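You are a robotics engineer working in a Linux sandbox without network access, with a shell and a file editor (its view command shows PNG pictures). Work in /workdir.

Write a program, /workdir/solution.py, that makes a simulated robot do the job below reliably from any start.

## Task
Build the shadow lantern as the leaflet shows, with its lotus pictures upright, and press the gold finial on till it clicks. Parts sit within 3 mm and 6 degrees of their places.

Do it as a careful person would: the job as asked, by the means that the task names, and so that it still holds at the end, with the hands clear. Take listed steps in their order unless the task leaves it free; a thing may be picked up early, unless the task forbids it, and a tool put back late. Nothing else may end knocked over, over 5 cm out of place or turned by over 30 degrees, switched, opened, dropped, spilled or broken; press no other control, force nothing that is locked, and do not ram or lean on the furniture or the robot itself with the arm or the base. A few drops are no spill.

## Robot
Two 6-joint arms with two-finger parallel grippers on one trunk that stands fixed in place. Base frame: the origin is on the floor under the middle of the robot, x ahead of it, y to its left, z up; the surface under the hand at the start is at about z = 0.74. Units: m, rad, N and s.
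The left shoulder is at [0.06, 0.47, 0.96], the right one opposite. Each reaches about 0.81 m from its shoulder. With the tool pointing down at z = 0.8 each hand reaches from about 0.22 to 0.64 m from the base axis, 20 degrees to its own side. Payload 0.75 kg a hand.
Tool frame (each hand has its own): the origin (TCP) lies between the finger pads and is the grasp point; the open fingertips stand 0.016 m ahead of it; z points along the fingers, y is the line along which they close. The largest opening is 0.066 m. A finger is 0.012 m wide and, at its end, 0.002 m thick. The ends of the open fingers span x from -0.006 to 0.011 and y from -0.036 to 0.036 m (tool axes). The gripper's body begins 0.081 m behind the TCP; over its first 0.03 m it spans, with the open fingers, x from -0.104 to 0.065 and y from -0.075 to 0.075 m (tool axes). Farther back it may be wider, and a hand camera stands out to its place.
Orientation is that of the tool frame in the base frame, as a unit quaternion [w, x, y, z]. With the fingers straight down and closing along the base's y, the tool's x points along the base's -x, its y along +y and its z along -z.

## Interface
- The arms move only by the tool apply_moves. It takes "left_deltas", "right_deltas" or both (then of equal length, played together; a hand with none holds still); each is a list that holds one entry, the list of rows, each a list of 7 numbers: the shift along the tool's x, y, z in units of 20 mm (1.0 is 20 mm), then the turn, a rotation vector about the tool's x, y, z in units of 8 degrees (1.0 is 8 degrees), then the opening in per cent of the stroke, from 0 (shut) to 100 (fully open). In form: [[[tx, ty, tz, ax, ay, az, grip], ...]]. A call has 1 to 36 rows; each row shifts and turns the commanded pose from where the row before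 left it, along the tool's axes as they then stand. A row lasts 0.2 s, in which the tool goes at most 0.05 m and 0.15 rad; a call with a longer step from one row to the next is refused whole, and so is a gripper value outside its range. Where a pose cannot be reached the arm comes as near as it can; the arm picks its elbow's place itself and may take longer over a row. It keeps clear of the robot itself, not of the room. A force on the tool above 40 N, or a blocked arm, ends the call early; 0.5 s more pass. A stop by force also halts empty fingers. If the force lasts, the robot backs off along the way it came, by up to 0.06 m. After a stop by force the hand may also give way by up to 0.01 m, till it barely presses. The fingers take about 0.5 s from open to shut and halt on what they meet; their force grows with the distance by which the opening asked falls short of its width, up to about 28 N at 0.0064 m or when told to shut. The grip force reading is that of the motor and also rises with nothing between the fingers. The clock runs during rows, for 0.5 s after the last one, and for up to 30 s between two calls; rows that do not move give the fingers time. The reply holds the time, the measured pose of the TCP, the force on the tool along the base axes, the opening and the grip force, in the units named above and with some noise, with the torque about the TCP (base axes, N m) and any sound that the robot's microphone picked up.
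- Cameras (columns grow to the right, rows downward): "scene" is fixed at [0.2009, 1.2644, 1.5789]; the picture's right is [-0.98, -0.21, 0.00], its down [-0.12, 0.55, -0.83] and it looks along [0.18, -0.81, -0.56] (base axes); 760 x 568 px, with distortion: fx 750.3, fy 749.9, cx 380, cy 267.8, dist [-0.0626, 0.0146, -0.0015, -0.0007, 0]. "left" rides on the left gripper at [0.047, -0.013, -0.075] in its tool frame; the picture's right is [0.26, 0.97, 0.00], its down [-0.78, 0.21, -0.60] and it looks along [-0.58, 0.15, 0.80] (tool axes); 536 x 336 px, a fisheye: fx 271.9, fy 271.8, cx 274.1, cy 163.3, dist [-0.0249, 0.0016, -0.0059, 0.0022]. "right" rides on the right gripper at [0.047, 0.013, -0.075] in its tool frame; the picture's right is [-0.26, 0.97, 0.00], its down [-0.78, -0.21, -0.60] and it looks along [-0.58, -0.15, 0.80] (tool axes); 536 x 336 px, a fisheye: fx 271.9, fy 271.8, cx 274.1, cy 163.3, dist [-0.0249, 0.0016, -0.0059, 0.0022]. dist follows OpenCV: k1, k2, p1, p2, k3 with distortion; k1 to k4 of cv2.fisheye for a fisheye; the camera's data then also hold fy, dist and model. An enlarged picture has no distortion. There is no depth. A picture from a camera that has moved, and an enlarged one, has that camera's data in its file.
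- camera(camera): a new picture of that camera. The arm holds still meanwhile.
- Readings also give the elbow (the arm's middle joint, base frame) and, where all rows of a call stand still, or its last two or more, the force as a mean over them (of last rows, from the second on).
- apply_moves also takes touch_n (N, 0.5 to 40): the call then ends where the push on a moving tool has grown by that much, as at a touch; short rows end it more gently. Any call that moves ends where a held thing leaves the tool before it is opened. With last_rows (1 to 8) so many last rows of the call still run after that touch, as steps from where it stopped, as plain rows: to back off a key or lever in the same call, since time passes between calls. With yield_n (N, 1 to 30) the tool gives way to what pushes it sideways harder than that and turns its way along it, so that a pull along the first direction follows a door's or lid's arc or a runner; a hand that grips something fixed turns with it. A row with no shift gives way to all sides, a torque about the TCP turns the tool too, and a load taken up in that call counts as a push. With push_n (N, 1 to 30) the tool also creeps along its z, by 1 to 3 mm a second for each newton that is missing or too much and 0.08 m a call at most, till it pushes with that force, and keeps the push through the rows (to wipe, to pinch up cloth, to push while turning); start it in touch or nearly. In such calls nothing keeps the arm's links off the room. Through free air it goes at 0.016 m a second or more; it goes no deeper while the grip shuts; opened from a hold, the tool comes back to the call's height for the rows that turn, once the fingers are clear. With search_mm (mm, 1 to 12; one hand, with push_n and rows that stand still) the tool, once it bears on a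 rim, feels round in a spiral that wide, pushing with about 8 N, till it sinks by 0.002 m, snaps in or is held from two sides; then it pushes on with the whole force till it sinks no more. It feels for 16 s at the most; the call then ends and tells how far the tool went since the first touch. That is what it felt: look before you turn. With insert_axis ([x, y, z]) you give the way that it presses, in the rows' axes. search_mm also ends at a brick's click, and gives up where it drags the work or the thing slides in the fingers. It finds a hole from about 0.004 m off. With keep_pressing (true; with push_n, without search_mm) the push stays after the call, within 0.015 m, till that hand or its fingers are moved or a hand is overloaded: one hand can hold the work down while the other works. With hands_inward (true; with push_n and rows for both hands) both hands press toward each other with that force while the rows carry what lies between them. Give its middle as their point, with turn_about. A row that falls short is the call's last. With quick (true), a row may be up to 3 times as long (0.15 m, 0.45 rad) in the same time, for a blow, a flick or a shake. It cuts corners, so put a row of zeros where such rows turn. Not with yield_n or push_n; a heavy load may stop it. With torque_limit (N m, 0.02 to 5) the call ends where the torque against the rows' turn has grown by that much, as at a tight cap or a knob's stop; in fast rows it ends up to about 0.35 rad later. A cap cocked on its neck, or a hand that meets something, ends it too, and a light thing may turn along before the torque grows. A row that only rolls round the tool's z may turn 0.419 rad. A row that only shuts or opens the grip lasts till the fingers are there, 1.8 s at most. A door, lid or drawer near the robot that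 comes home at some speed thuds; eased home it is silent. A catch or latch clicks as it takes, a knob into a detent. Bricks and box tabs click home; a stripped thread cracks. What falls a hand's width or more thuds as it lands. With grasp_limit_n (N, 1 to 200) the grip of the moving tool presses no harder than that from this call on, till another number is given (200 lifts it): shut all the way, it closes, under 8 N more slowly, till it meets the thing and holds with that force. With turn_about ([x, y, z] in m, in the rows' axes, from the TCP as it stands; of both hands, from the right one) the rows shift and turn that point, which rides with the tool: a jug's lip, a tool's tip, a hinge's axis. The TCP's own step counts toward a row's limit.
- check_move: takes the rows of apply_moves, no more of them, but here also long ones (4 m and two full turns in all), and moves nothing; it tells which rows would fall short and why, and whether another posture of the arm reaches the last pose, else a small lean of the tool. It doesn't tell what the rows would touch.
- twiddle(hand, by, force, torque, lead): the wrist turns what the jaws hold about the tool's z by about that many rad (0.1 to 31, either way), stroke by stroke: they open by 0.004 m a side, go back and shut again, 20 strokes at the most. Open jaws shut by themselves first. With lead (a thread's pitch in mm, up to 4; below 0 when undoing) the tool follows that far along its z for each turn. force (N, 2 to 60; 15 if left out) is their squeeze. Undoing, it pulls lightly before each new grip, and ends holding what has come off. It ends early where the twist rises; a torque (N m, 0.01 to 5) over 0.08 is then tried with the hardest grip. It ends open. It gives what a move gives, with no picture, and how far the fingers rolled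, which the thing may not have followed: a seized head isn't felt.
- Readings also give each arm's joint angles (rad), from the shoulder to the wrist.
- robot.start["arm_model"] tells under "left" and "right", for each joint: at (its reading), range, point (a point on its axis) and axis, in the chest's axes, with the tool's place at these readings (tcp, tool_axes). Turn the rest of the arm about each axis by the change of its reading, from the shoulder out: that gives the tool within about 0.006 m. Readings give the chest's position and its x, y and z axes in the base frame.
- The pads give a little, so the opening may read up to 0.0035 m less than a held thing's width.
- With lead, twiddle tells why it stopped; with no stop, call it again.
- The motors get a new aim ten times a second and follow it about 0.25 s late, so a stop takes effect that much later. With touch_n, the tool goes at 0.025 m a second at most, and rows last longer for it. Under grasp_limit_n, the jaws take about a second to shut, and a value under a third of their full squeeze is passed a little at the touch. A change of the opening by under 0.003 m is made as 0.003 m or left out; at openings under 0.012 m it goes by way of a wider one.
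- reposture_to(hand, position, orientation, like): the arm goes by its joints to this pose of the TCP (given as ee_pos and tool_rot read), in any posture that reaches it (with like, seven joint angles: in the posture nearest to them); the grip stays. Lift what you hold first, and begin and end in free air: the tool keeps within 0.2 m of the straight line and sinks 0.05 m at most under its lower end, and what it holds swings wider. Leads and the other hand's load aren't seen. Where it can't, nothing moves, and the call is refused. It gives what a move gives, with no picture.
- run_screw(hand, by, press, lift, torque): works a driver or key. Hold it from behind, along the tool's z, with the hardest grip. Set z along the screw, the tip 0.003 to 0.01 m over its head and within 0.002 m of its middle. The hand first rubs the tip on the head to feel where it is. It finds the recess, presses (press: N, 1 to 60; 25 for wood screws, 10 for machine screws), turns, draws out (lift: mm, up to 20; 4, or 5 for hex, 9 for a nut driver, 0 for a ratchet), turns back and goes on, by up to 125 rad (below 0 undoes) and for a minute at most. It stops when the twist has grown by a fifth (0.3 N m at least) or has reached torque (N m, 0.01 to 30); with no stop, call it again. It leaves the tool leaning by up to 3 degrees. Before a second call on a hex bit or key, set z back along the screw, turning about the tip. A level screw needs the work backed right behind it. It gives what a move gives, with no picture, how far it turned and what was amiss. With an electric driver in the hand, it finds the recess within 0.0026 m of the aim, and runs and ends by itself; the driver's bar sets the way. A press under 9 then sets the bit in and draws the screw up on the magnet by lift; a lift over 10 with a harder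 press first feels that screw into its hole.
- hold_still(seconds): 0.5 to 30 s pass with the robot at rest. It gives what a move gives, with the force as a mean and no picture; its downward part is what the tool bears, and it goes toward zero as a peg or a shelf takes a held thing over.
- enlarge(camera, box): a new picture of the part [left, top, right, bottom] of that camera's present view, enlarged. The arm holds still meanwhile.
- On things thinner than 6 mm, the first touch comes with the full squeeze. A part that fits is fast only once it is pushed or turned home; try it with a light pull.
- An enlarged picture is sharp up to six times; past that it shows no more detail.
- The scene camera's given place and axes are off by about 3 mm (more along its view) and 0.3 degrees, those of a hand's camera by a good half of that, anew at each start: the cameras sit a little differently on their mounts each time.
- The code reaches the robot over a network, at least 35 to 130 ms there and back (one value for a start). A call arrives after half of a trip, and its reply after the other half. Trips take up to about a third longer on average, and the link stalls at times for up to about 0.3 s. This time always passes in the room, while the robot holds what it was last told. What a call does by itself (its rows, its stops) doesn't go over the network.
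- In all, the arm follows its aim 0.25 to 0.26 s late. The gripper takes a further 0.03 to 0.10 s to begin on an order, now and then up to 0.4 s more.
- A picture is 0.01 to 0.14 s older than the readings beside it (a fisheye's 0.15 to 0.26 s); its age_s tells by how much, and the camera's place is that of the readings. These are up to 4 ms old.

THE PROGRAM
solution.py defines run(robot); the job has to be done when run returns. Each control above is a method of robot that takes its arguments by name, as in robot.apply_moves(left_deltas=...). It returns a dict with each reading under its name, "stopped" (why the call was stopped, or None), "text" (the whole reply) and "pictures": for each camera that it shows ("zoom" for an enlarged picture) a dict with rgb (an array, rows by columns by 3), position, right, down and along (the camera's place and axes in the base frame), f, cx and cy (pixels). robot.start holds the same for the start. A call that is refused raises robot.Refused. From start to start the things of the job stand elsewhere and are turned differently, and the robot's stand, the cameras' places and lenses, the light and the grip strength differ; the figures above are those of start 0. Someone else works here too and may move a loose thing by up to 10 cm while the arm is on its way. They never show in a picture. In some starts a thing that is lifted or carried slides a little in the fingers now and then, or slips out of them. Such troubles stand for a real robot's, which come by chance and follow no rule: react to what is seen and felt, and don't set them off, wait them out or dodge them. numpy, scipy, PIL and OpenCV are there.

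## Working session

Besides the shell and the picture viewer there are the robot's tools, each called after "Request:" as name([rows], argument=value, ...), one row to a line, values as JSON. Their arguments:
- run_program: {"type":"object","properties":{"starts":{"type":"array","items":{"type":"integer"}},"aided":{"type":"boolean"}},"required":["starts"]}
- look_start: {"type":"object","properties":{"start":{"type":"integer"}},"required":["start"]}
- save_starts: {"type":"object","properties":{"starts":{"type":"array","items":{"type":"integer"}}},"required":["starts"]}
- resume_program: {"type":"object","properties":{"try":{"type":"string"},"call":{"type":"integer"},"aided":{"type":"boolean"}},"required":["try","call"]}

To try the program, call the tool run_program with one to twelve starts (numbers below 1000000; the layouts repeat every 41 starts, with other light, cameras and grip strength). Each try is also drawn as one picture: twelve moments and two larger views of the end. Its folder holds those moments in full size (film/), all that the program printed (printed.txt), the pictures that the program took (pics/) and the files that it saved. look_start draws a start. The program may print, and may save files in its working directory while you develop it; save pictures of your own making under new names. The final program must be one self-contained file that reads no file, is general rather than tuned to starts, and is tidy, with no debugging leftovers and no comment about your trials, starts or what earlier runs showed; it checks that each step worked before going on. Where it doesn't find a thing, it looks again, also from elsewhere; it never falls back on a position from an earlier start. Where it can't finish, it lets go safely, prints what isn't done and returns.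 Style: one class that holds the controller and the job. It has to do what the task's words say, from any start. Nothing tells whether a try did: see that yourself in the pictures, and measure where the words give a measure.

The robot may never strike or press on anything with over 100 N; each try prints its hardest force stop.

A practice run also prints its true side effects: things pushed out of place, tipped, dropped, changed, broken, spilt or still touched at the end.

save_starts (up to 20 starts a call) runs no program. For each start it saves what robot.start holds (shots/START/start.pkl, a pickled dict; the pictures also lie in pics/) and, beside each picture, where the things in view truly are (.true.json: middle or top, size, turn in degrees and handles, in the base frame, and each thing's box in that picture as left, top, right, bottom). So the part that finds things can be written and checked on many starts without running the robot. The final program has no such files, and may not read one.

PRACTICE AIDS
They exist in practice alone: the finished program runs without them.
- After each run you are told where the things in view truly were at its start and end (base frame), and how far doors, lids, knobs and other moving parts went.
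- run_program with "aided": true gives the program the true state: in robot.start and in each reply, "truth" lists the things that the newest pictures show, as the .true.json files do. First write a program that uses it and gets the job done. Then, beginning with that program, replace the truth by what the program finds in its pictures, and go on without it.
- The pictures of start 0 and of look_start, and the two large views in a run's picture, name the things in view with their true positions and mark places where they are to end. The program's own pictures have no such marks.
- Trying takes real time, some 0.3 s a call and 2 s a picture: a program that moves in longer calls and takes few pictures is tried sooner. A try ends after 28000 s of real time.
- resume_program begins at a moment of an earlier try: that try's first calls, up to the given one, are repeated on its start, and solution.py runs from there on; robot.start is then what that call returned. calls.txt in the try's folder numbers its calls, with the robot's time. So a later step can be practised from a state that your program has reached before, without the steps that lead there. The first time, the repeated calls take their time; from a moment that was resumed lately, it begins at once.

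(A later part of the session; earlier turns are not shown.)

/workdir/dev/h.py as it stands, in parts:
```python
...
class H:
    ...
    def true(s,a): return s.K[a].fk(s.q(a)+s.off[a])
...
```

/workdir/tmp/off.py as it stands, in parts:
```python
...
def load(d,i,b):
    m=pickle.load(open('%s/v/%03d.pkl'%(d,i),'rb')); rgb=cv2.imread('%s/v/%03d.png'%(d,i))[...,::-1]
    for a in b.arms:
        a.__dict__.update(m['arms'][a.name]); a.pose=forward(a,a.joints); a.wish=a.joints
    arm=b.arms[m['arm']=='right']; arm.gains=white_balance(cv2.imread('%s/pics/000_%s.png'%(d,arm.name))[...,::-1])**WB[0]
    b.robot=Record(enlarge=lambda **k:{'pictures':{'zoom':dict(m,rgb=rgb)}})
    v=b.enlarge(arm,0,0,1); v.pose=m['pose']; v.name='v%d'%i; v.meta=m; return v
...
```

Request:
run_program(starts=[701,704,709,712,716,719,722,726,729,731,734,736])

```text
start 701: the program ran to its end; ended at 1720 s after 799 calls; force stops 0; side effects: none; picture: runs/051_start701/film.png
truly, at the start (base frame, m): lantern base middle [0.465, 0.015, 0.799], turned -97.0 degrees; lantern post middle [0.491, 0.364, 0.827], turned -92.0 degrees; lantern post middle [0.49, 0.304, 0.827], turned -92.0 degrees; lantern post middle [0.488, 0.244, 0.827], turned -92.0 degrees; lantern post middle [0.486, 0.184, 0.827], turned -92.0 degrees; lantern roof middle [0.321, 0.276, 0.776], turned -109.0 degrees; lotus panel middle [0.43, -0.245, 0.809], turned -85.0 degrees; lotus panel middle [0.442, -0.377, 0.809], turned -85.0 degrees; lotus panel middle [0.5, -0.239, 0.809], turned -85.0 degrees; lotus panel middle [0.512, -0.371, 0.809], turned -85.0 degrees; battery tea light middle [0.283, -0.476, 0.764], turned 34.0 degrees; battery tea light middle [0.353, -0.334, 0.773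], turned -31.0 degrees; shadow drum middle [0.281, -0.052, 0.768], turned -177.0 degrees; lantern finial middle [0.444, 0.216, 0.761], turned -126.0 degrees; lantern panel board middle [0.393, -0.315, 0.753], turned -85.0 degrees; lantern post board middle [0.384, 0.277, 0.753], turned -92.0 degrees
truly, at the end (base frame, m): lantern base middle [0.461, 0.019, 0.799], turned -96.0 degrees; lantern post middle [0.522, 0.067, 0.825], turned -6.0 degrees; lantern post middle [0.51, -0.042, 0.825], turned -7.0 degrees; lantern post middle [0.4, -0.03, 0.825], turned 174.0 degrees; lantern post middle [0.412, 0.079, 0.825], turned -96.0 degrees; lantern roof middle [0.461, 0.018, 0.914], turned 83.0 degrees; lotus panel middle [0.456, -0.036, 0.827], turned 174.0 degrees; lotus panel middle [0.516, 0.013, 0.827], turned -96.0 degrees; lotus panel middle [0.406, 0.025, 0.827], turned -96.0 degrees; lotus panel middle [0.467, 0.073, 0.827], turned -6.0 degrees; battery tea light middle [0.464, 0.045, 0.771], turned 127.0 degrees; shadow drum middle [0.461, 0.018, 0.834], turned -157.0 degrees; lantern finial middle [0.461, 0.018, 0.949], turned -132.0 degrees; lantern panel board middle [0.393, -0.315, 0.753], turned -85.0 degrees
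The lantern is built.

start 704: the program ran to its end; ended at 1531 s after 738 calls; force stops 0; side effects: none; picture: runs/051_start704/film.png
truly, at the start (base frame, m): lantern base middle [0.462, 0.0, 0.799], turned -86.0 degrees; lantern post middle [0.561, 0.369, 0.827], turned -90.0 degrees; lantern post middle [0.561, 0.309, 0.827], turned -90.0 degrees; lantern post middle [0.562, 0.249, 0.827], turned -90.0 degrees; lantern post middle [0.562, 0.189, 0.827], turned -90.0 degrees; lantern roof middle [0.388, 0.346, 0.776], turned -131.0 degrees; lotus panel middle [0.492, -0.22, 0.809], turned -90.0 degrees; lotus panel middle [0.492, -0.352, 0.809], turned -90.0 degrees; lotus panel middle [0.562, -0.22, 0.809], turned -90.0 degrees; lotus panel middle [0.562, -0.352, 0.809], turned -90.0 degrees; battery tea light middle [0.38, -0.115, 0.755], turned -180.0 degrees; battery tea light middle [0.397, -0.45, 0.764], turned -126.0 degrees; shadow drum middle [0.627, -0.311, 0.773], turned -159.0 degrees; lantern finial middle [0.454, 0.109, 0.751], turned 167.0 degrees; lantern panel board middle [0.449, -0.286, 0.753], turned -90.0 degrees
truly, at the end (base frame, m): lantern base middle [0.458, 0.011, 0.799], turned -88.0 degrees; lantern post middle [0.515, -0.042, 0.825], turned -88.0 degrees; lantern post middle [0.511, 0.068, 0.825], turned -88.0 degrees; lantern post middle [0.401, 0.063, 0.825], turned -178.0 degrees; lantern post middle [0.405, -0.047, 0.825], turned -177.0 degrees; lantern roof middle [0.457, 0.011, 0.914], turned 2.0 degrees; lotus panel middle [0.403, 0.008, 0.827], turned -87.0 degrees; lotus panel middle [0.456, 0.065, 0.827], turned 2.0 degrees; lotus panel middle [0.461, -0.044, 0.827], turned -178.0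 degrees; lantern finial middle [0.457, 0.011, 0.949], turned -29.0 degrees
The lantern is built.

start 709: the program ran to its end; ended at 1667 s after 778 calls; force stops 0; side effects: none; picture: runs/051_start709/film.png
truly, at the start (base frame, m): lantern base middle [0.388, 0.127, 0.799], turned -84.0 degrees; lantern post middle [0.457, 0.476, 0.827], turned -91.0 degrees; lantern post middle [0.456, 0.416, 0.827], turned -91.0 degrees; lantern post middle [0.455, 0.356, 0.827], turned -91.0 degrees; lantern post middle [0.454, 0.296, 0.827], turned -91.0 degrees; lantern roof middle [0.269, 0.486, 0.776], turned 94.0 degrees; lotus panel middle [0.388, -0.049, 0.809], turned -91.0 degrees; lotus panel middle [0.386, -0.181, 0.809], turned -91.0 degrees; lotus panel middle [0.458, -0.05, 0.809], turned -91.0 degrees; lotus panel middle [0.456, -0.182, 0.809], turned -91.0 degrees; battery tea light middle [0.232, 0.05, 0.755], turned -1.0 degrees; battery tea light middle [0.538, -0.149, 0.755], turned 87.0 degrees; shadow drum middle [0.229, -0.052, 0.778], turned -78.0 degrees; lantern finial middle [0.336, 0.313, 0.761], turned -108.0 degrees; lantern panel board middle [0.344, -0.114, 0.753], turned -91.0 degrees; lantern post board middle [0.35, 0.388, 0.753], turned -91.0 degrees
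truly, at the end (base frame, m): lantern base middle [0.388, 0.126, 0.799], turned -84.0 degrees; lantern post middle [0.447, 0.077, 0.825], turned -174.0 degrees; lantern post middle [0.338, 0.066, 0.825], turned -174.0 degrees; lantern post middle [0.437, 0.187, 0.825], turned -84.0 degrees; lantern post middle [0.327, 0.176, 0.825], turned -174.0 degrees; lantern roof middle [0.388, 0.127, 0.914], turned 96.0 degrees; lotus panel middle [0.333, 0.12, 0.827], turned -84.0 degrees; lotus panel middle [0.393, 0.072, 0.827], turned -174.0 degrees; lotus panel middle [0.382, 0.181, 0.827], turned 6.0 degrees; lotus panel middle [0.441, 0.131, 0.827], turned -84.0 degrees; battery tea light middle [0.386, 0.153, 0.771], turned -81.0 degrees; lantern finial middle [0.388, 0.127, 0.949], turned -169.0 degrees; cake box leaflet middle [0.28, -0.701, 0.873], turned 0.0 degrees; lantern post board middle [0.35, 0.388, 0.753], turned -91.0 degrees
Trying again, since the finial 1 has been moved.
The lantern is built.

start 712: the program ran to its end; ended at 1662 s after 800 calls; force stops 0; side effects: none; picture: runs/051_start712/film.png
truly, at the start (base frame, m): lantern base middle [0.5, 0.085, 0.799], turned -72.0 degrees; lantern post middle [0.557, 0.429, 0.827], turned -96.0 degrees; lantern post middle [0.551, 0.369, 0.827], turned -96.0 degrees; lantern post middle [0.546, 0.309, 0.827], turned -96.0 degrees; lantern post middle [0.54, 0.25, 0.827], turned -96.0 degrees; lantern roof middle [0.441, 0.435, 0.776], turned 7.0 degrees; lotus panel middle [0.473, -0.139, 0.809], turned -87.0 degrees; lotus panel middle [0.481, -0.271, 0.809], turned -87.0 degrees; lotus panel middle [0.543, -0.135, 0.809], turned -87.0 degrees; lotus panel middle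 [0.551, -0.266, 0.809], turned -87.0 degrees; battery tea light middle [0.627, -0.201, 0.755], turned -90.0 degrees; battery tea light middle [0.346, -0.385, 0.755], turned 9.0 degrees; shadow drum middle [0.38, -0.169, 0.778], turned -69.0 degrees; lantern finial middle [0.32, 0.131, 0.751], turned -109.0 degrees; lantern panel board middle [0.434, -0.207, 0.753], turned -87.0 degrees; lantern post board middle [0.444, 0.35, 0.753], turned -96.0 degrees
truly, at the end (base frame, m): lantern base middle [0.5, 0.085, 0.799], turned -72.0 degrees; lantern post middle [0.569, 0.05, 0.825], turned -72.0 degrees; lantern post middle [0.464, 0.016, 0.825], turned -72.0 degrees; lantern post middle [0.536, 0.155, 0.825], turned -162.0 degrees; lantern post middle [0.431, 0.121, 0.825], turned -162.0 degrees; lantern roof middle [0.5, 0.085, 0.914], turned 18.0 degrees; lotus panel middle [0.448, 0.068, 0.827], turned -72.0 degrees; lotus panel middle [0.516, 0.033, 0.827], turned -162.0 degrees; battery tea light middle [0.508, 0.059, 0.771], turned 89.0 degrees; shadow drum middle [0.5, 0.086, 0.834], turned 51.0 degrees; lantern finial middle [0.5, 0.085, 0.949], turned 138.0 degrees; cake box leaflet middle [0.38, -0.751, 0.873], turned 0.0 degrees
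The lantern is built.

start 716: the program ran to its end; ended at 1606 s after 759 calls; force stops 0; side effects: none; picture: runs/051_start716/film.png
truly, at the start (base frame, m): lantern base middle [0.361, 0.024, 0.799], turned -96.0 degrees; lantern post middle [0.462, 0.405, 0.827], turned -93.0 degrees; lantern post middle [0.459, 0.345, 0.827], turned -93.0 degrees; lantern post middle [0.456, 0.285, 0.827], turned -93.0 degrees; lantern post middle [0.453, 0.225, 0.827], turned -93.0 degrees; lantern roof middle [0.3, 0.468, 0.775], turned 10.0 degrees; lotus panel middle [0.395, -0.155, 0.809], turned -88.0 degrees; lotus panel middle [0.398, -0.287, 0.809], turned -88.0 degrees; lotus panel middle [0.465, -0.153, 0.809], turned -88.0 degrees; lotus panel middle [0.468, -0.285, 0.809], turned -88.0 degrees; battery tea light middle [0.259, -0.409, 0.764], turned -176.0 degrees; battery tea light middle [0.522, -0.305, 0.764], turned 175.0 degrees; shadow drum middle [0.343, -0.132, 0.778], turned 89.0 degrees; lantern finial middle [0.356, 0.175, 0.753], turned -82.0 degrees; lantern panel board middle [0.353, -0.222, 0.753], turned -88.0 degrees; lantern post board middle [0.353, 0.32, 0.753], turned -93.0 degrees
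truly, at the end (base frame, m): lantern base middle [0.361, 0.024, 0.799], turned -96.0 degrees; lantern post middle [0.41, -0.036, 0.825], turned -96.0 degrees; lantern post middle [0.422, 0.073, 0.825], turned -96.0 degrees; lantern post middle [0.301, -0.025, 0.825], turned 174.0 degrees; lantern post middle [0.312, 0.085, 0.825], turned 174.0 degrees; lantern roof middle [0.362, 0.024, 0.914], turned -5.0 degrees; lotus panel middle [0.307, 0.029, 0.827], turned -96.0 degrees; lotus panel middle [0.416, 0.018, 0.827], turned -96.0 degrees; lotus panel middle [0.368, 0.079, 0.827], turned -6.0 degrees; lotus panel middle [0.356, -0.03, 0.827], turned 174.0 degrees; battery tea light middle [0.364, 0.051, 0.771], turned 152.0 degrees; shadow drum middle [0.362, 0.025, 0.834], turned 127.0 degrees; lantern finial middle [0.362, 0.024, 0.949], turned 178.0 degrees; lantern post board middle [0.353, 0.32, 0.753], turned -93.0 degrees
The lantern is built.

start 719: the program ran to its end; ended at 1551 s after 751 calls; force stops 0; side effects: none; picture: runs/051_start719/film.png
truly, at the start (base frame, m): lantern base middle [0.41, 0.146, 0.799], turned -77.0 degrees; lantern post middle [0.437, 0.484, 0.827], turned -93.0 degrees; lantern post middle [0.434, 0.424, 0.827], turned -93.0 degrees; lantern post middle [0.431, 0.364, 0.827], turned -93.0 degrees; lantern post middle [0.427, 0.304, 0.827], turned -93.0 degrees; lantern roof middle [0.309, 0.505, 0.776], turned 33.0 degrees; lotus panel middle [0.387, -0.058, 0.809], turned -88.0 degrees; lotus panel middle [0.392, -0.19, 0.809], turned -88.0 degrees; lotus panel middle [0.457, -0.056, 0.809], turned -88.0 degrees; lotus panel middle [0.462, -0.188, 0.809], turned -88.0 degrees; battery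 tea light middle [0.216, 0.086, 0.764], turned -112.0 degrees; battery tea light middle [0.201, -0.036, 0.773], turned 163.0 degrees; shadow drum middle [0.283, -0.339, 0.768], turned 42.0 degrees; lantern finial middle [0.324, 0.328, 0.761], turned 92.0 degrees; lantern panel board middle [0.347, -0.126, 0.753], turned -88.0 degrees; lantern post board middle [0.327, 0.4, 0.753], turned -93.0 degrees
truly, at the end (base frame, m): lantern base middle [0.409, 0.147, 0.799], turned -77.0 degrees; lantern post middle [0.368, 0.081, 0.825], turned -166.0 degrees; lantern post middle [0.476, 0.106, 0.825], turned -167.0 degrees; lantern post middle [0.45, 0.213, 0.825], turned -167.0 degrees; lantern post middle [0.343, 0.188, 0.825], turned -167.0 degrees; lantern roof middle [0.408, 0.147, 0.914], turned -76.0 degrees; lotus panel middle [0.355, 0.133, 0.827], turned -77.0 degrees; lotus panel middle [0.422, 0.093, 0.827], turned -166.0 degrees; lotus panel middle [0.463, 0.159, 0.827], turned -77.0 degrees; battery tea light middle [0.414, 0.121, 0.771], turned -150.0 degrees; battery tea light middle [0.403, 0.173, 0.771], turned -88.0 degrees; shadow drum middle [0.409, 0.147, 0.834], turned -94.0 degrees; lantern finial middle [0.408, 0.147, 0.949], turned -148.0 degrees; cake box leaflet middle [0.28, -0.701, 0.873], turned 0.0 degrees; lantern post board middle [0.327, 0.4, 0.753], turned -93.0 degrees
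The lantern is built.

start 722: the program ran to its end; ended at 1602 s after 759 calls; force stops 0; side effects: none; picture: runs/051_start722/film.png
truly, at the start (base frame, m): lantern base middle [0.372, 0.121, 0.799], turned -99.0 degrees; lantern post middle [0.452, 0.519, 0.827], turned -94.0 degrees; lantern post middle [0.447, 0.459, 0.827], turned -94.0 degrees; lantern post middle [0.443, 0.399, 0.827], turned -94.0 degrees; lantern post middle [0.439, 0.34, 0.827], turned -94.0 degrees; lantern roof middle [0.282, 0.516, 0.776], turned 28.0 degrees; lotus panel middle [0.385, -0.082, 0.809], turned -97.0 degrees; lotus panel middle [0.369, -0.213, 0.809], turned -97.0 degrees; lotus panel middle [0.454, -0.09, 0.809], turned -97.0 degrees; lotus panel middle [0.439, -0.221, 0.809], turned -97.0 degrees; battery tea light middle [0.43, -0.007, 0.764], turned -176.0 degrees; battery tea light middle [0.333, -0.023, 0.773], turned -130.0 degrees; shadow drum middle [0.642, -0.177, 0.768], turned 35.0 degrees; lantern finial middle [0.528, 0.503, 0.751], turned 74.0 degrees; lantern panel board middle [0.334, -0.143, 0.753], turned -97.0 degrees; shadow lantern leaflet middle [0.648, 0.123, 0.873], turned -95.0 degrees
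truly, at the end (base frame, m): lantern base middle [0.372, 0.122, 0.799], turned -99.0 degrees; lantern post middle [0.309, 0.076, 0.825], turned 171.0 degrees; lantern post middle [0.418, 0.059, 0.825], turned -99.0 degrees; lantern post middle [0.435, 0.168, 0.825], turned -99.0 degrees; lantern post middle [0.326, 0.185, 0.826], turned -98.0 degrees; lantern roof middle [0.372, 0.123, 0.915], turned -98.0 degrees; lotus panel middle [0.38, 0.176, 0.827], turned -9.0 degrees; lotus panel middle [0.426, 0.114, 0.827], turned -99.0 degrees; lotus panel middle [0.317, 0.13, 0.827], turned -99.0 degrees; lotus panel middle [0.364, 0.068, 0.827], turned -9.0 degrees; battery tea light middle [0.376, 0.148, 0.771], turned 142.0 degrees; battery tea light middle [0.367, 0.096, 0.771], turned -14.0 degrees; lantern finial middle [0.372, 0.123, 0.949], turned 26.0 degrees; cake box leaflet middle [0.28, -0.701, 0.873], turned 0.0 degrees; lantern post board middle [0.34, 0.437, 0.753], turned -94.0 degrees
Trying again, since the drum 1 was not seen clearly.
The lantern is built.

start 726: the program ran to its end; ended at 1754 s after 813 calls; force stops 0; side effects: none; picture: runs/051_start726/film.png
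truly, at the start (base frame, m): lantern base middle [0.424, -0.016, 0.799], turned -89.0 degrees; lantern post middle [0.484, 0.319, 0.827], turned -85.0 degrees; lantern post middle [0.488, 0.259, 0.827], turned -85.0 degrees; lantern post middle [0.493, 0.199, 0.827], turned -85.0 degrees; lantern post middle [0.498, 0.139, 0.827], turned -85.0 degrees; lantern roof middle [0.378, 0.361, 0.775], turned -85.0 degrees; lotus panel middle [0.443, -0.224, 0.809], turned -90.0 degrees; lotus panel middle [0.443, -0.356, 0.809], turned -90.0 degrees; lotus panel middle [0.513, -0.224, 0.809], turned -90.0 degrees; lotus panel middle [0.513, -0.356, 0.809], turned -90.0 degrees; battery tea light middle [0.256, -0.133, 0.764], turned 136.0 degrees; battery tea light middle [0.297, -0.218, 0.773], turned -109.0 degrees; shadow drum middle [0.258, -0.467, 0.768], turned 135.0 degrees; lantern finial middle [0.344, 0.222, 0.761], turned 36.0 degrees; lantern post board middle [0.386, 0.221, 0.753], turned -85.0 degrees; lantern panel board middle [0.4, -0.29, 0.753], turned -90.0 degrees
truly, at the end (base frame, m): lantern base middle [0.423, -0.017, 0.799], turned -88.0 degrees; lantern post middle [0.477, 0.04, 0.825], turned -88.0 degrees; lantern post middle [0.48, -0.07, 0.825], turned -179.0 degrees; lantern post middle [0.367, 0.036, 0.825], turned -179.0 degrees; lantern post middle [0.369, -0.074, 0.825], turned -178.0 degrees; lantern roof middle [0.423, -0.018, 0.914], turned 92.0 degrees; lotus panel middle [0.421, 0.038, 0.827], turned -179.0 degrees; lotus panel middle [0.478, -0.016, 0.827], turned -89.0 degrees; lotus panel middle [0.425, -0.072, 0.827], turned -178.0 degrees; lotus panel middle [0.368, -0.019, 0.827], turned -89.0 degrees; battery tea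 light middle [0.424, -0.043, 0.771], turned -33.0 degrees; battery tea light middle [0.423, 0.01, 0.771], turned 92.0 degrees; lantern finial middle [0.423, -0.018, 0.949], turned 170.0 degrees
The lantern is built.

start 729: the program ran to its end; ended at 1682 s after 812 calls; force stops 0; side effects: none; picture: runs/051_start729/film.png
truly, at the start (base frame, m): lantern base middle [0.431, 0.178, 0.799], turned -108.0 degrees; lantern post middle [0.488, 0.552, 0.827], turned -90.0 degrees; lantern post middle [0.488, 0.492, 0.827], turned -90.0 degrees; lantern post middle [0.488, 0.432, 0.827], turned -90.0 degrees; lantern post middle [0.488, 0.372, 0.827], turned -90.0 degrees; lantern roof middle [0.347, 0.614, 0.775], turned 127.0 degrees; lotus panel middle [0.416, -0.039, 0.809], turned -85.0 degrees; lotus panel middle [0.428, -0.17, 0.809], turned -85.0 degrees; lotus panel middle [0.485, -0.032, 0.809], turned -85.0 degrees; lotus panel middle [0.497, -0.164, 0.809], turned -85.0 degrees; battery tea light middle [0.302, -0.051, 0.773], turned -176.0 degrees; battery tea light middle [0.592, -0.15, 0.764], turned -111.0 degrees; shadow drum middle [0.332, 0.033, 0.775], turned -162.0 degrees; lantern finial middle [0.5, 0.633, 0.751], turned 75.0 degrees; lantern panel board middle [0.379, -0.108, 0.753], turned -85.0 degrees; lantern post board middle [0.383, 0.462, 0.753], turned -90.0 degrees
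truly, at the end (base frame, m): lantern base middle [0.432, 0.178, 0.799], turned -108.0 degrees; lantern post middle [0.362, 0.142, 0.825], turned -108.0 degrees; lantern post middle [0.467, 0.109, 0.825], turned -108.0 degrees; lantern post middle [0.501, 0.213, 0.825], turned -108.0 degrees; lantern post middle [0.396, 0.247, 0.825], turned -108.0 degrees; lantern roof middle [0.432, 0.178, 0.914], turned -18.0 degrees; lotus panel middle [0.449, 0.231, 0.827], turned -18.0 degrees; lotus panel middle [0.484, 0.161, 0.827], turned -108.0 degrees; lotus panel middle [0.379, 0.194, 0.827], turned -108.0 degrees; lotus panel middle [0.415, 0.126, 0.827], turned -18.0 degrees; battery tea light middle [0.423, 0.152, 0.771], turned -52.0 degrees; battery tea light middle [0.439, 0.204, 0.771], turned -98.0 degrees; shadow drum middle [0.432, 0.178, 0.834], turned -117.0 degrees; lantern finial middle [0.432, 0.178, 0.949], turned 19.0 degrees; cake box leaflet middle [0.33, -0.651, 0.873], turned 0.0 degrees; lantern post board middle [0.383, 0.462, 0.753], turned -90.0 degrees
The lantern is built.

start 731: the program ran to its end; ended at 1857 s after 876 calls; force stops 0; side effects: none; picture: runs/051_start731/film.png
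truly, at the start (base frame, m): lantern base middle [0.408, 0.195, 0.799], turned -79.0 degrees; lantern post middle [0.51, 0.528, 0.827], turned -96.0 degrees; lantern post middle [0.503, 0.468, 0.827], turned -96.0 degrees; lantern post middle [0.497, 0.409, 0.827], turned -96.0 degrees; lantern post middle [0.491, 0.349, 0.827], turned -96.0 degrees; lantern roof middle [0.332, 0.413, 0.776], turned 2.0 degrees; lotus panel middle [0.446, -0.017, 0.809], turned -90.0 degrees; lotus panel middle [0.447, -0.149, 0.809], turned -90.0 degrees; lotus panel middle [0.516, -0.016, 0.809], turned -90.0 degrees; lotus panel middle [0.517, -0.148, 0.809], turned -90.0 degrees; battery tea light middle [0.27, 0.086, 0.764], turned 148.0 degrees; battery tea light middle [0.556, -0.247, 0.764], turned 158.0 degrees; shadow drum middle [0.357, -0.131, 0.778], turned 135.0 degrees; lantern finial middle [0.537, 0.262, 0.751], turned 102.0 degrees; lantern panel board middle [0.403, -0.083, 0.753], turned -90.0 degrees; lantern post board middle [0.396, 0.449, 0.753], turned -96.0 degrees
truly, at the end (base frame, m): lantern base middle [0.408, 0.193, 0.799], turned -83.0 degrees; lantern post middle [0.347, 0.241, 0.825], turned -173.0 degrees; lantern post middle [0.359, 0.132, 0.825], turned -173.0 degrees; lantern post middle [0.469, 0.144, 0.825], turned -173.0 degrees; lantern post middle [0.457, 0.254, 0.825], turned -83.0 degrees; lantern roof middle [0.409, 0.192, 0.914], turned 7.0 degrees; lotus panel middle [0.353, 0.186, 0.827], turned -83.0 degrees; lotus panel middle [0.415, 0.138, 0.827], turned 7.0 degrees; lotus panel middle [0.403, 0.247, 0.827], turned 7.0 degrees; lotus panel middle [0.462, 0.198, 0.827], turned -84.0 degrees; battery tea light middle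 [0.411, 0.166, 0.771], turned 128.0 degrees; lantern finial middle [0.409, 0.192, 0.949], turned 137.0 degrees; cake box leaflet middle [0.33, -0.651, 0.873], turned 0.0 degrees; lantern post board middle [0.396, 0.449, 0.753], turned -96.0 degrees
Trying again, since the tea light 1 has been moved.
The lantern is built.

start 734: the program ran to its end; ended at 1737 s after 831 calls; force stops 0; side effects: none; picture: runs/051_start734/film.png
truly, at the start (base frame, m): lantern base middle [0.497, 0.061, 0.799], turned -65.0 degrees; lantern post middle [0.551, 0.426, 0.827], turned -87.0 degrees; lantern post middle [0.554, 0.366, 0.827], turned -87.0 degrees; lantern post middle [0.557, 0.306, 0.827], turned -87.0 degrees; lantern post middle [0.56, 0.246, 0.827], turned -87.0 degrees; lantern roof middle [0.379, 0.384, 0.776], turned 152.0 degrees; lotus panel middle [0.494, -0.211, 0.809], turned -94.0 degrees; lotus panel middle [0.483, -0.343, 0.809], turned -94.0 degrees; lotus panel middle [0.563, -0.217, 0.809], turned -94.0 degrees; lotus panel middle [0.553, -0.349, 0.809], turned -94.0 degrees; battery tea light middle [0.451, -0.423, 0.764], turned -14.0 degrees; battery tea light middle [0.317, -0.429, 0.755], turned 172.0 degrees; shadow drum middle [0.378, -0.146, 0.778], turned 161.0 degrees; lantern finial middle [0.3, 0.031, 0.751], turned -166.0 degrees; lantern panel board middle [0.446, -0.274, 0.753], turned -94.0 degrees
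truly, at the end (base frame, m): lantern base middle [0.497, 0.061, 0.799], turned -65.0 degrees; lantern post middle [0.571, 0.034, 0.825], turned -64.0 degrees; lantern post middle [0.471, -0.013, 0.825], turned -64.0 degrees; lantern post middle [0.524, 0.134, 0.825], turned -154.0 degrees; lantern post middle [0.424, 0.087, 0.825], turned -155.0 degrees; lantern roof middle [0.498, 0.061, 0.914], turned -64.0 degrees; lotus panel middle [0.522, 0.011, 0.827], turned -154.0 degrees; lotus panel middle [0.474, 0.11, 0.827], turned 25.0 degrees; lotus panel middle [0.448, 0.037, 0.827], turned -64.0 degrees; lantern finial middle [0.498, 0.061, 0.949], turned 134.0 degrees
The lantern is built.

start 736: the program ran to its end; ended at 1777 s after 872 calls; force stops 0; side effects: none; picture: runs/051_start736/film.png
truly, at the start (base frame, m): lantern base middle [0.438, 0.098, 0.799], turned -79.0 degrees; lantern post middle [0.474, 0.467, 0.827], turned -88.0 degrees; lantern post middle [0.477, 0.407, 0.827], turned -88.0 degrees; lantern post middle [0.479, 0.348, 0.827], turned -88.0 degrees; lantern post middle [0.482, 0.288, 0.827], turned -88.0 degrees; lantern roof middle [0.351, 0.513, 0.776], turned -101.0 degrees; lotus panel middle [0.437, -0.106, 0.809], turned -91.0 degrees; lotus panel middle [0.434, -0.238, 0.809], turned -91.0 degrees; lotus panel middle [0.507, -0.108, 0.809], turned -91.0 degrees; lotus panel middle [0.504, -0.24, 0.809], turned -91.0 degrees; battery tea light middle [0.366, -0.372, 0.764], turned -88.0 degrees; battery tea light middle [0.277, -0.334, 0.755], turned -179.0 degrees; shadow drum middle [0.385, -0.283, 0.778], turned -107.0 degrees; lantern finial middle [0.313, 0.127, 0.751], turned 73.0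 degrees; lantern panel board middle [0.393, -0.171, 0.753], turned -91.0 degrees; lantern post board middle [0.373, 0.373, 0.753], turned -88.0 degrees
truly, at the end (base frame, m): lantern base middle [0.435, 0.105, 0.799], turned -81.0 degrees; lantern post middle [0.497, 0.06, 0.825], turned -80.0 degrees; lantern post middle [0.389, 0.041, 0.825], turned -170.0 degrees; lantern post middle [0.48, 0.168, 0.825], turned -80.0 degrees; lantern post middle [0.371, 0.15, 0.825], turned -170.0 degrees; lantern roof middle [0.435, 0.104, 0.914], turned 100.0 degrees; lotus panel middle [0.38, 0.095, 0.827], turned -80.0 degrees; lotus panel middle [0.444, 0.05, 0.827], turned -170.0 degrees; shadow drum middle [0.435, 0.105, 0.834], turned -35.0 degrees; lantern finial middle [0.435, 0.104, 0.949], turned 150.0 degrees; lantern post board middle [0.373, 0.373, 0.753], turned -88.0 degrees; cake box leaflet middle [0.33, -0.751, 0.873], turned 0.0 degrees
The lantern is built.
```

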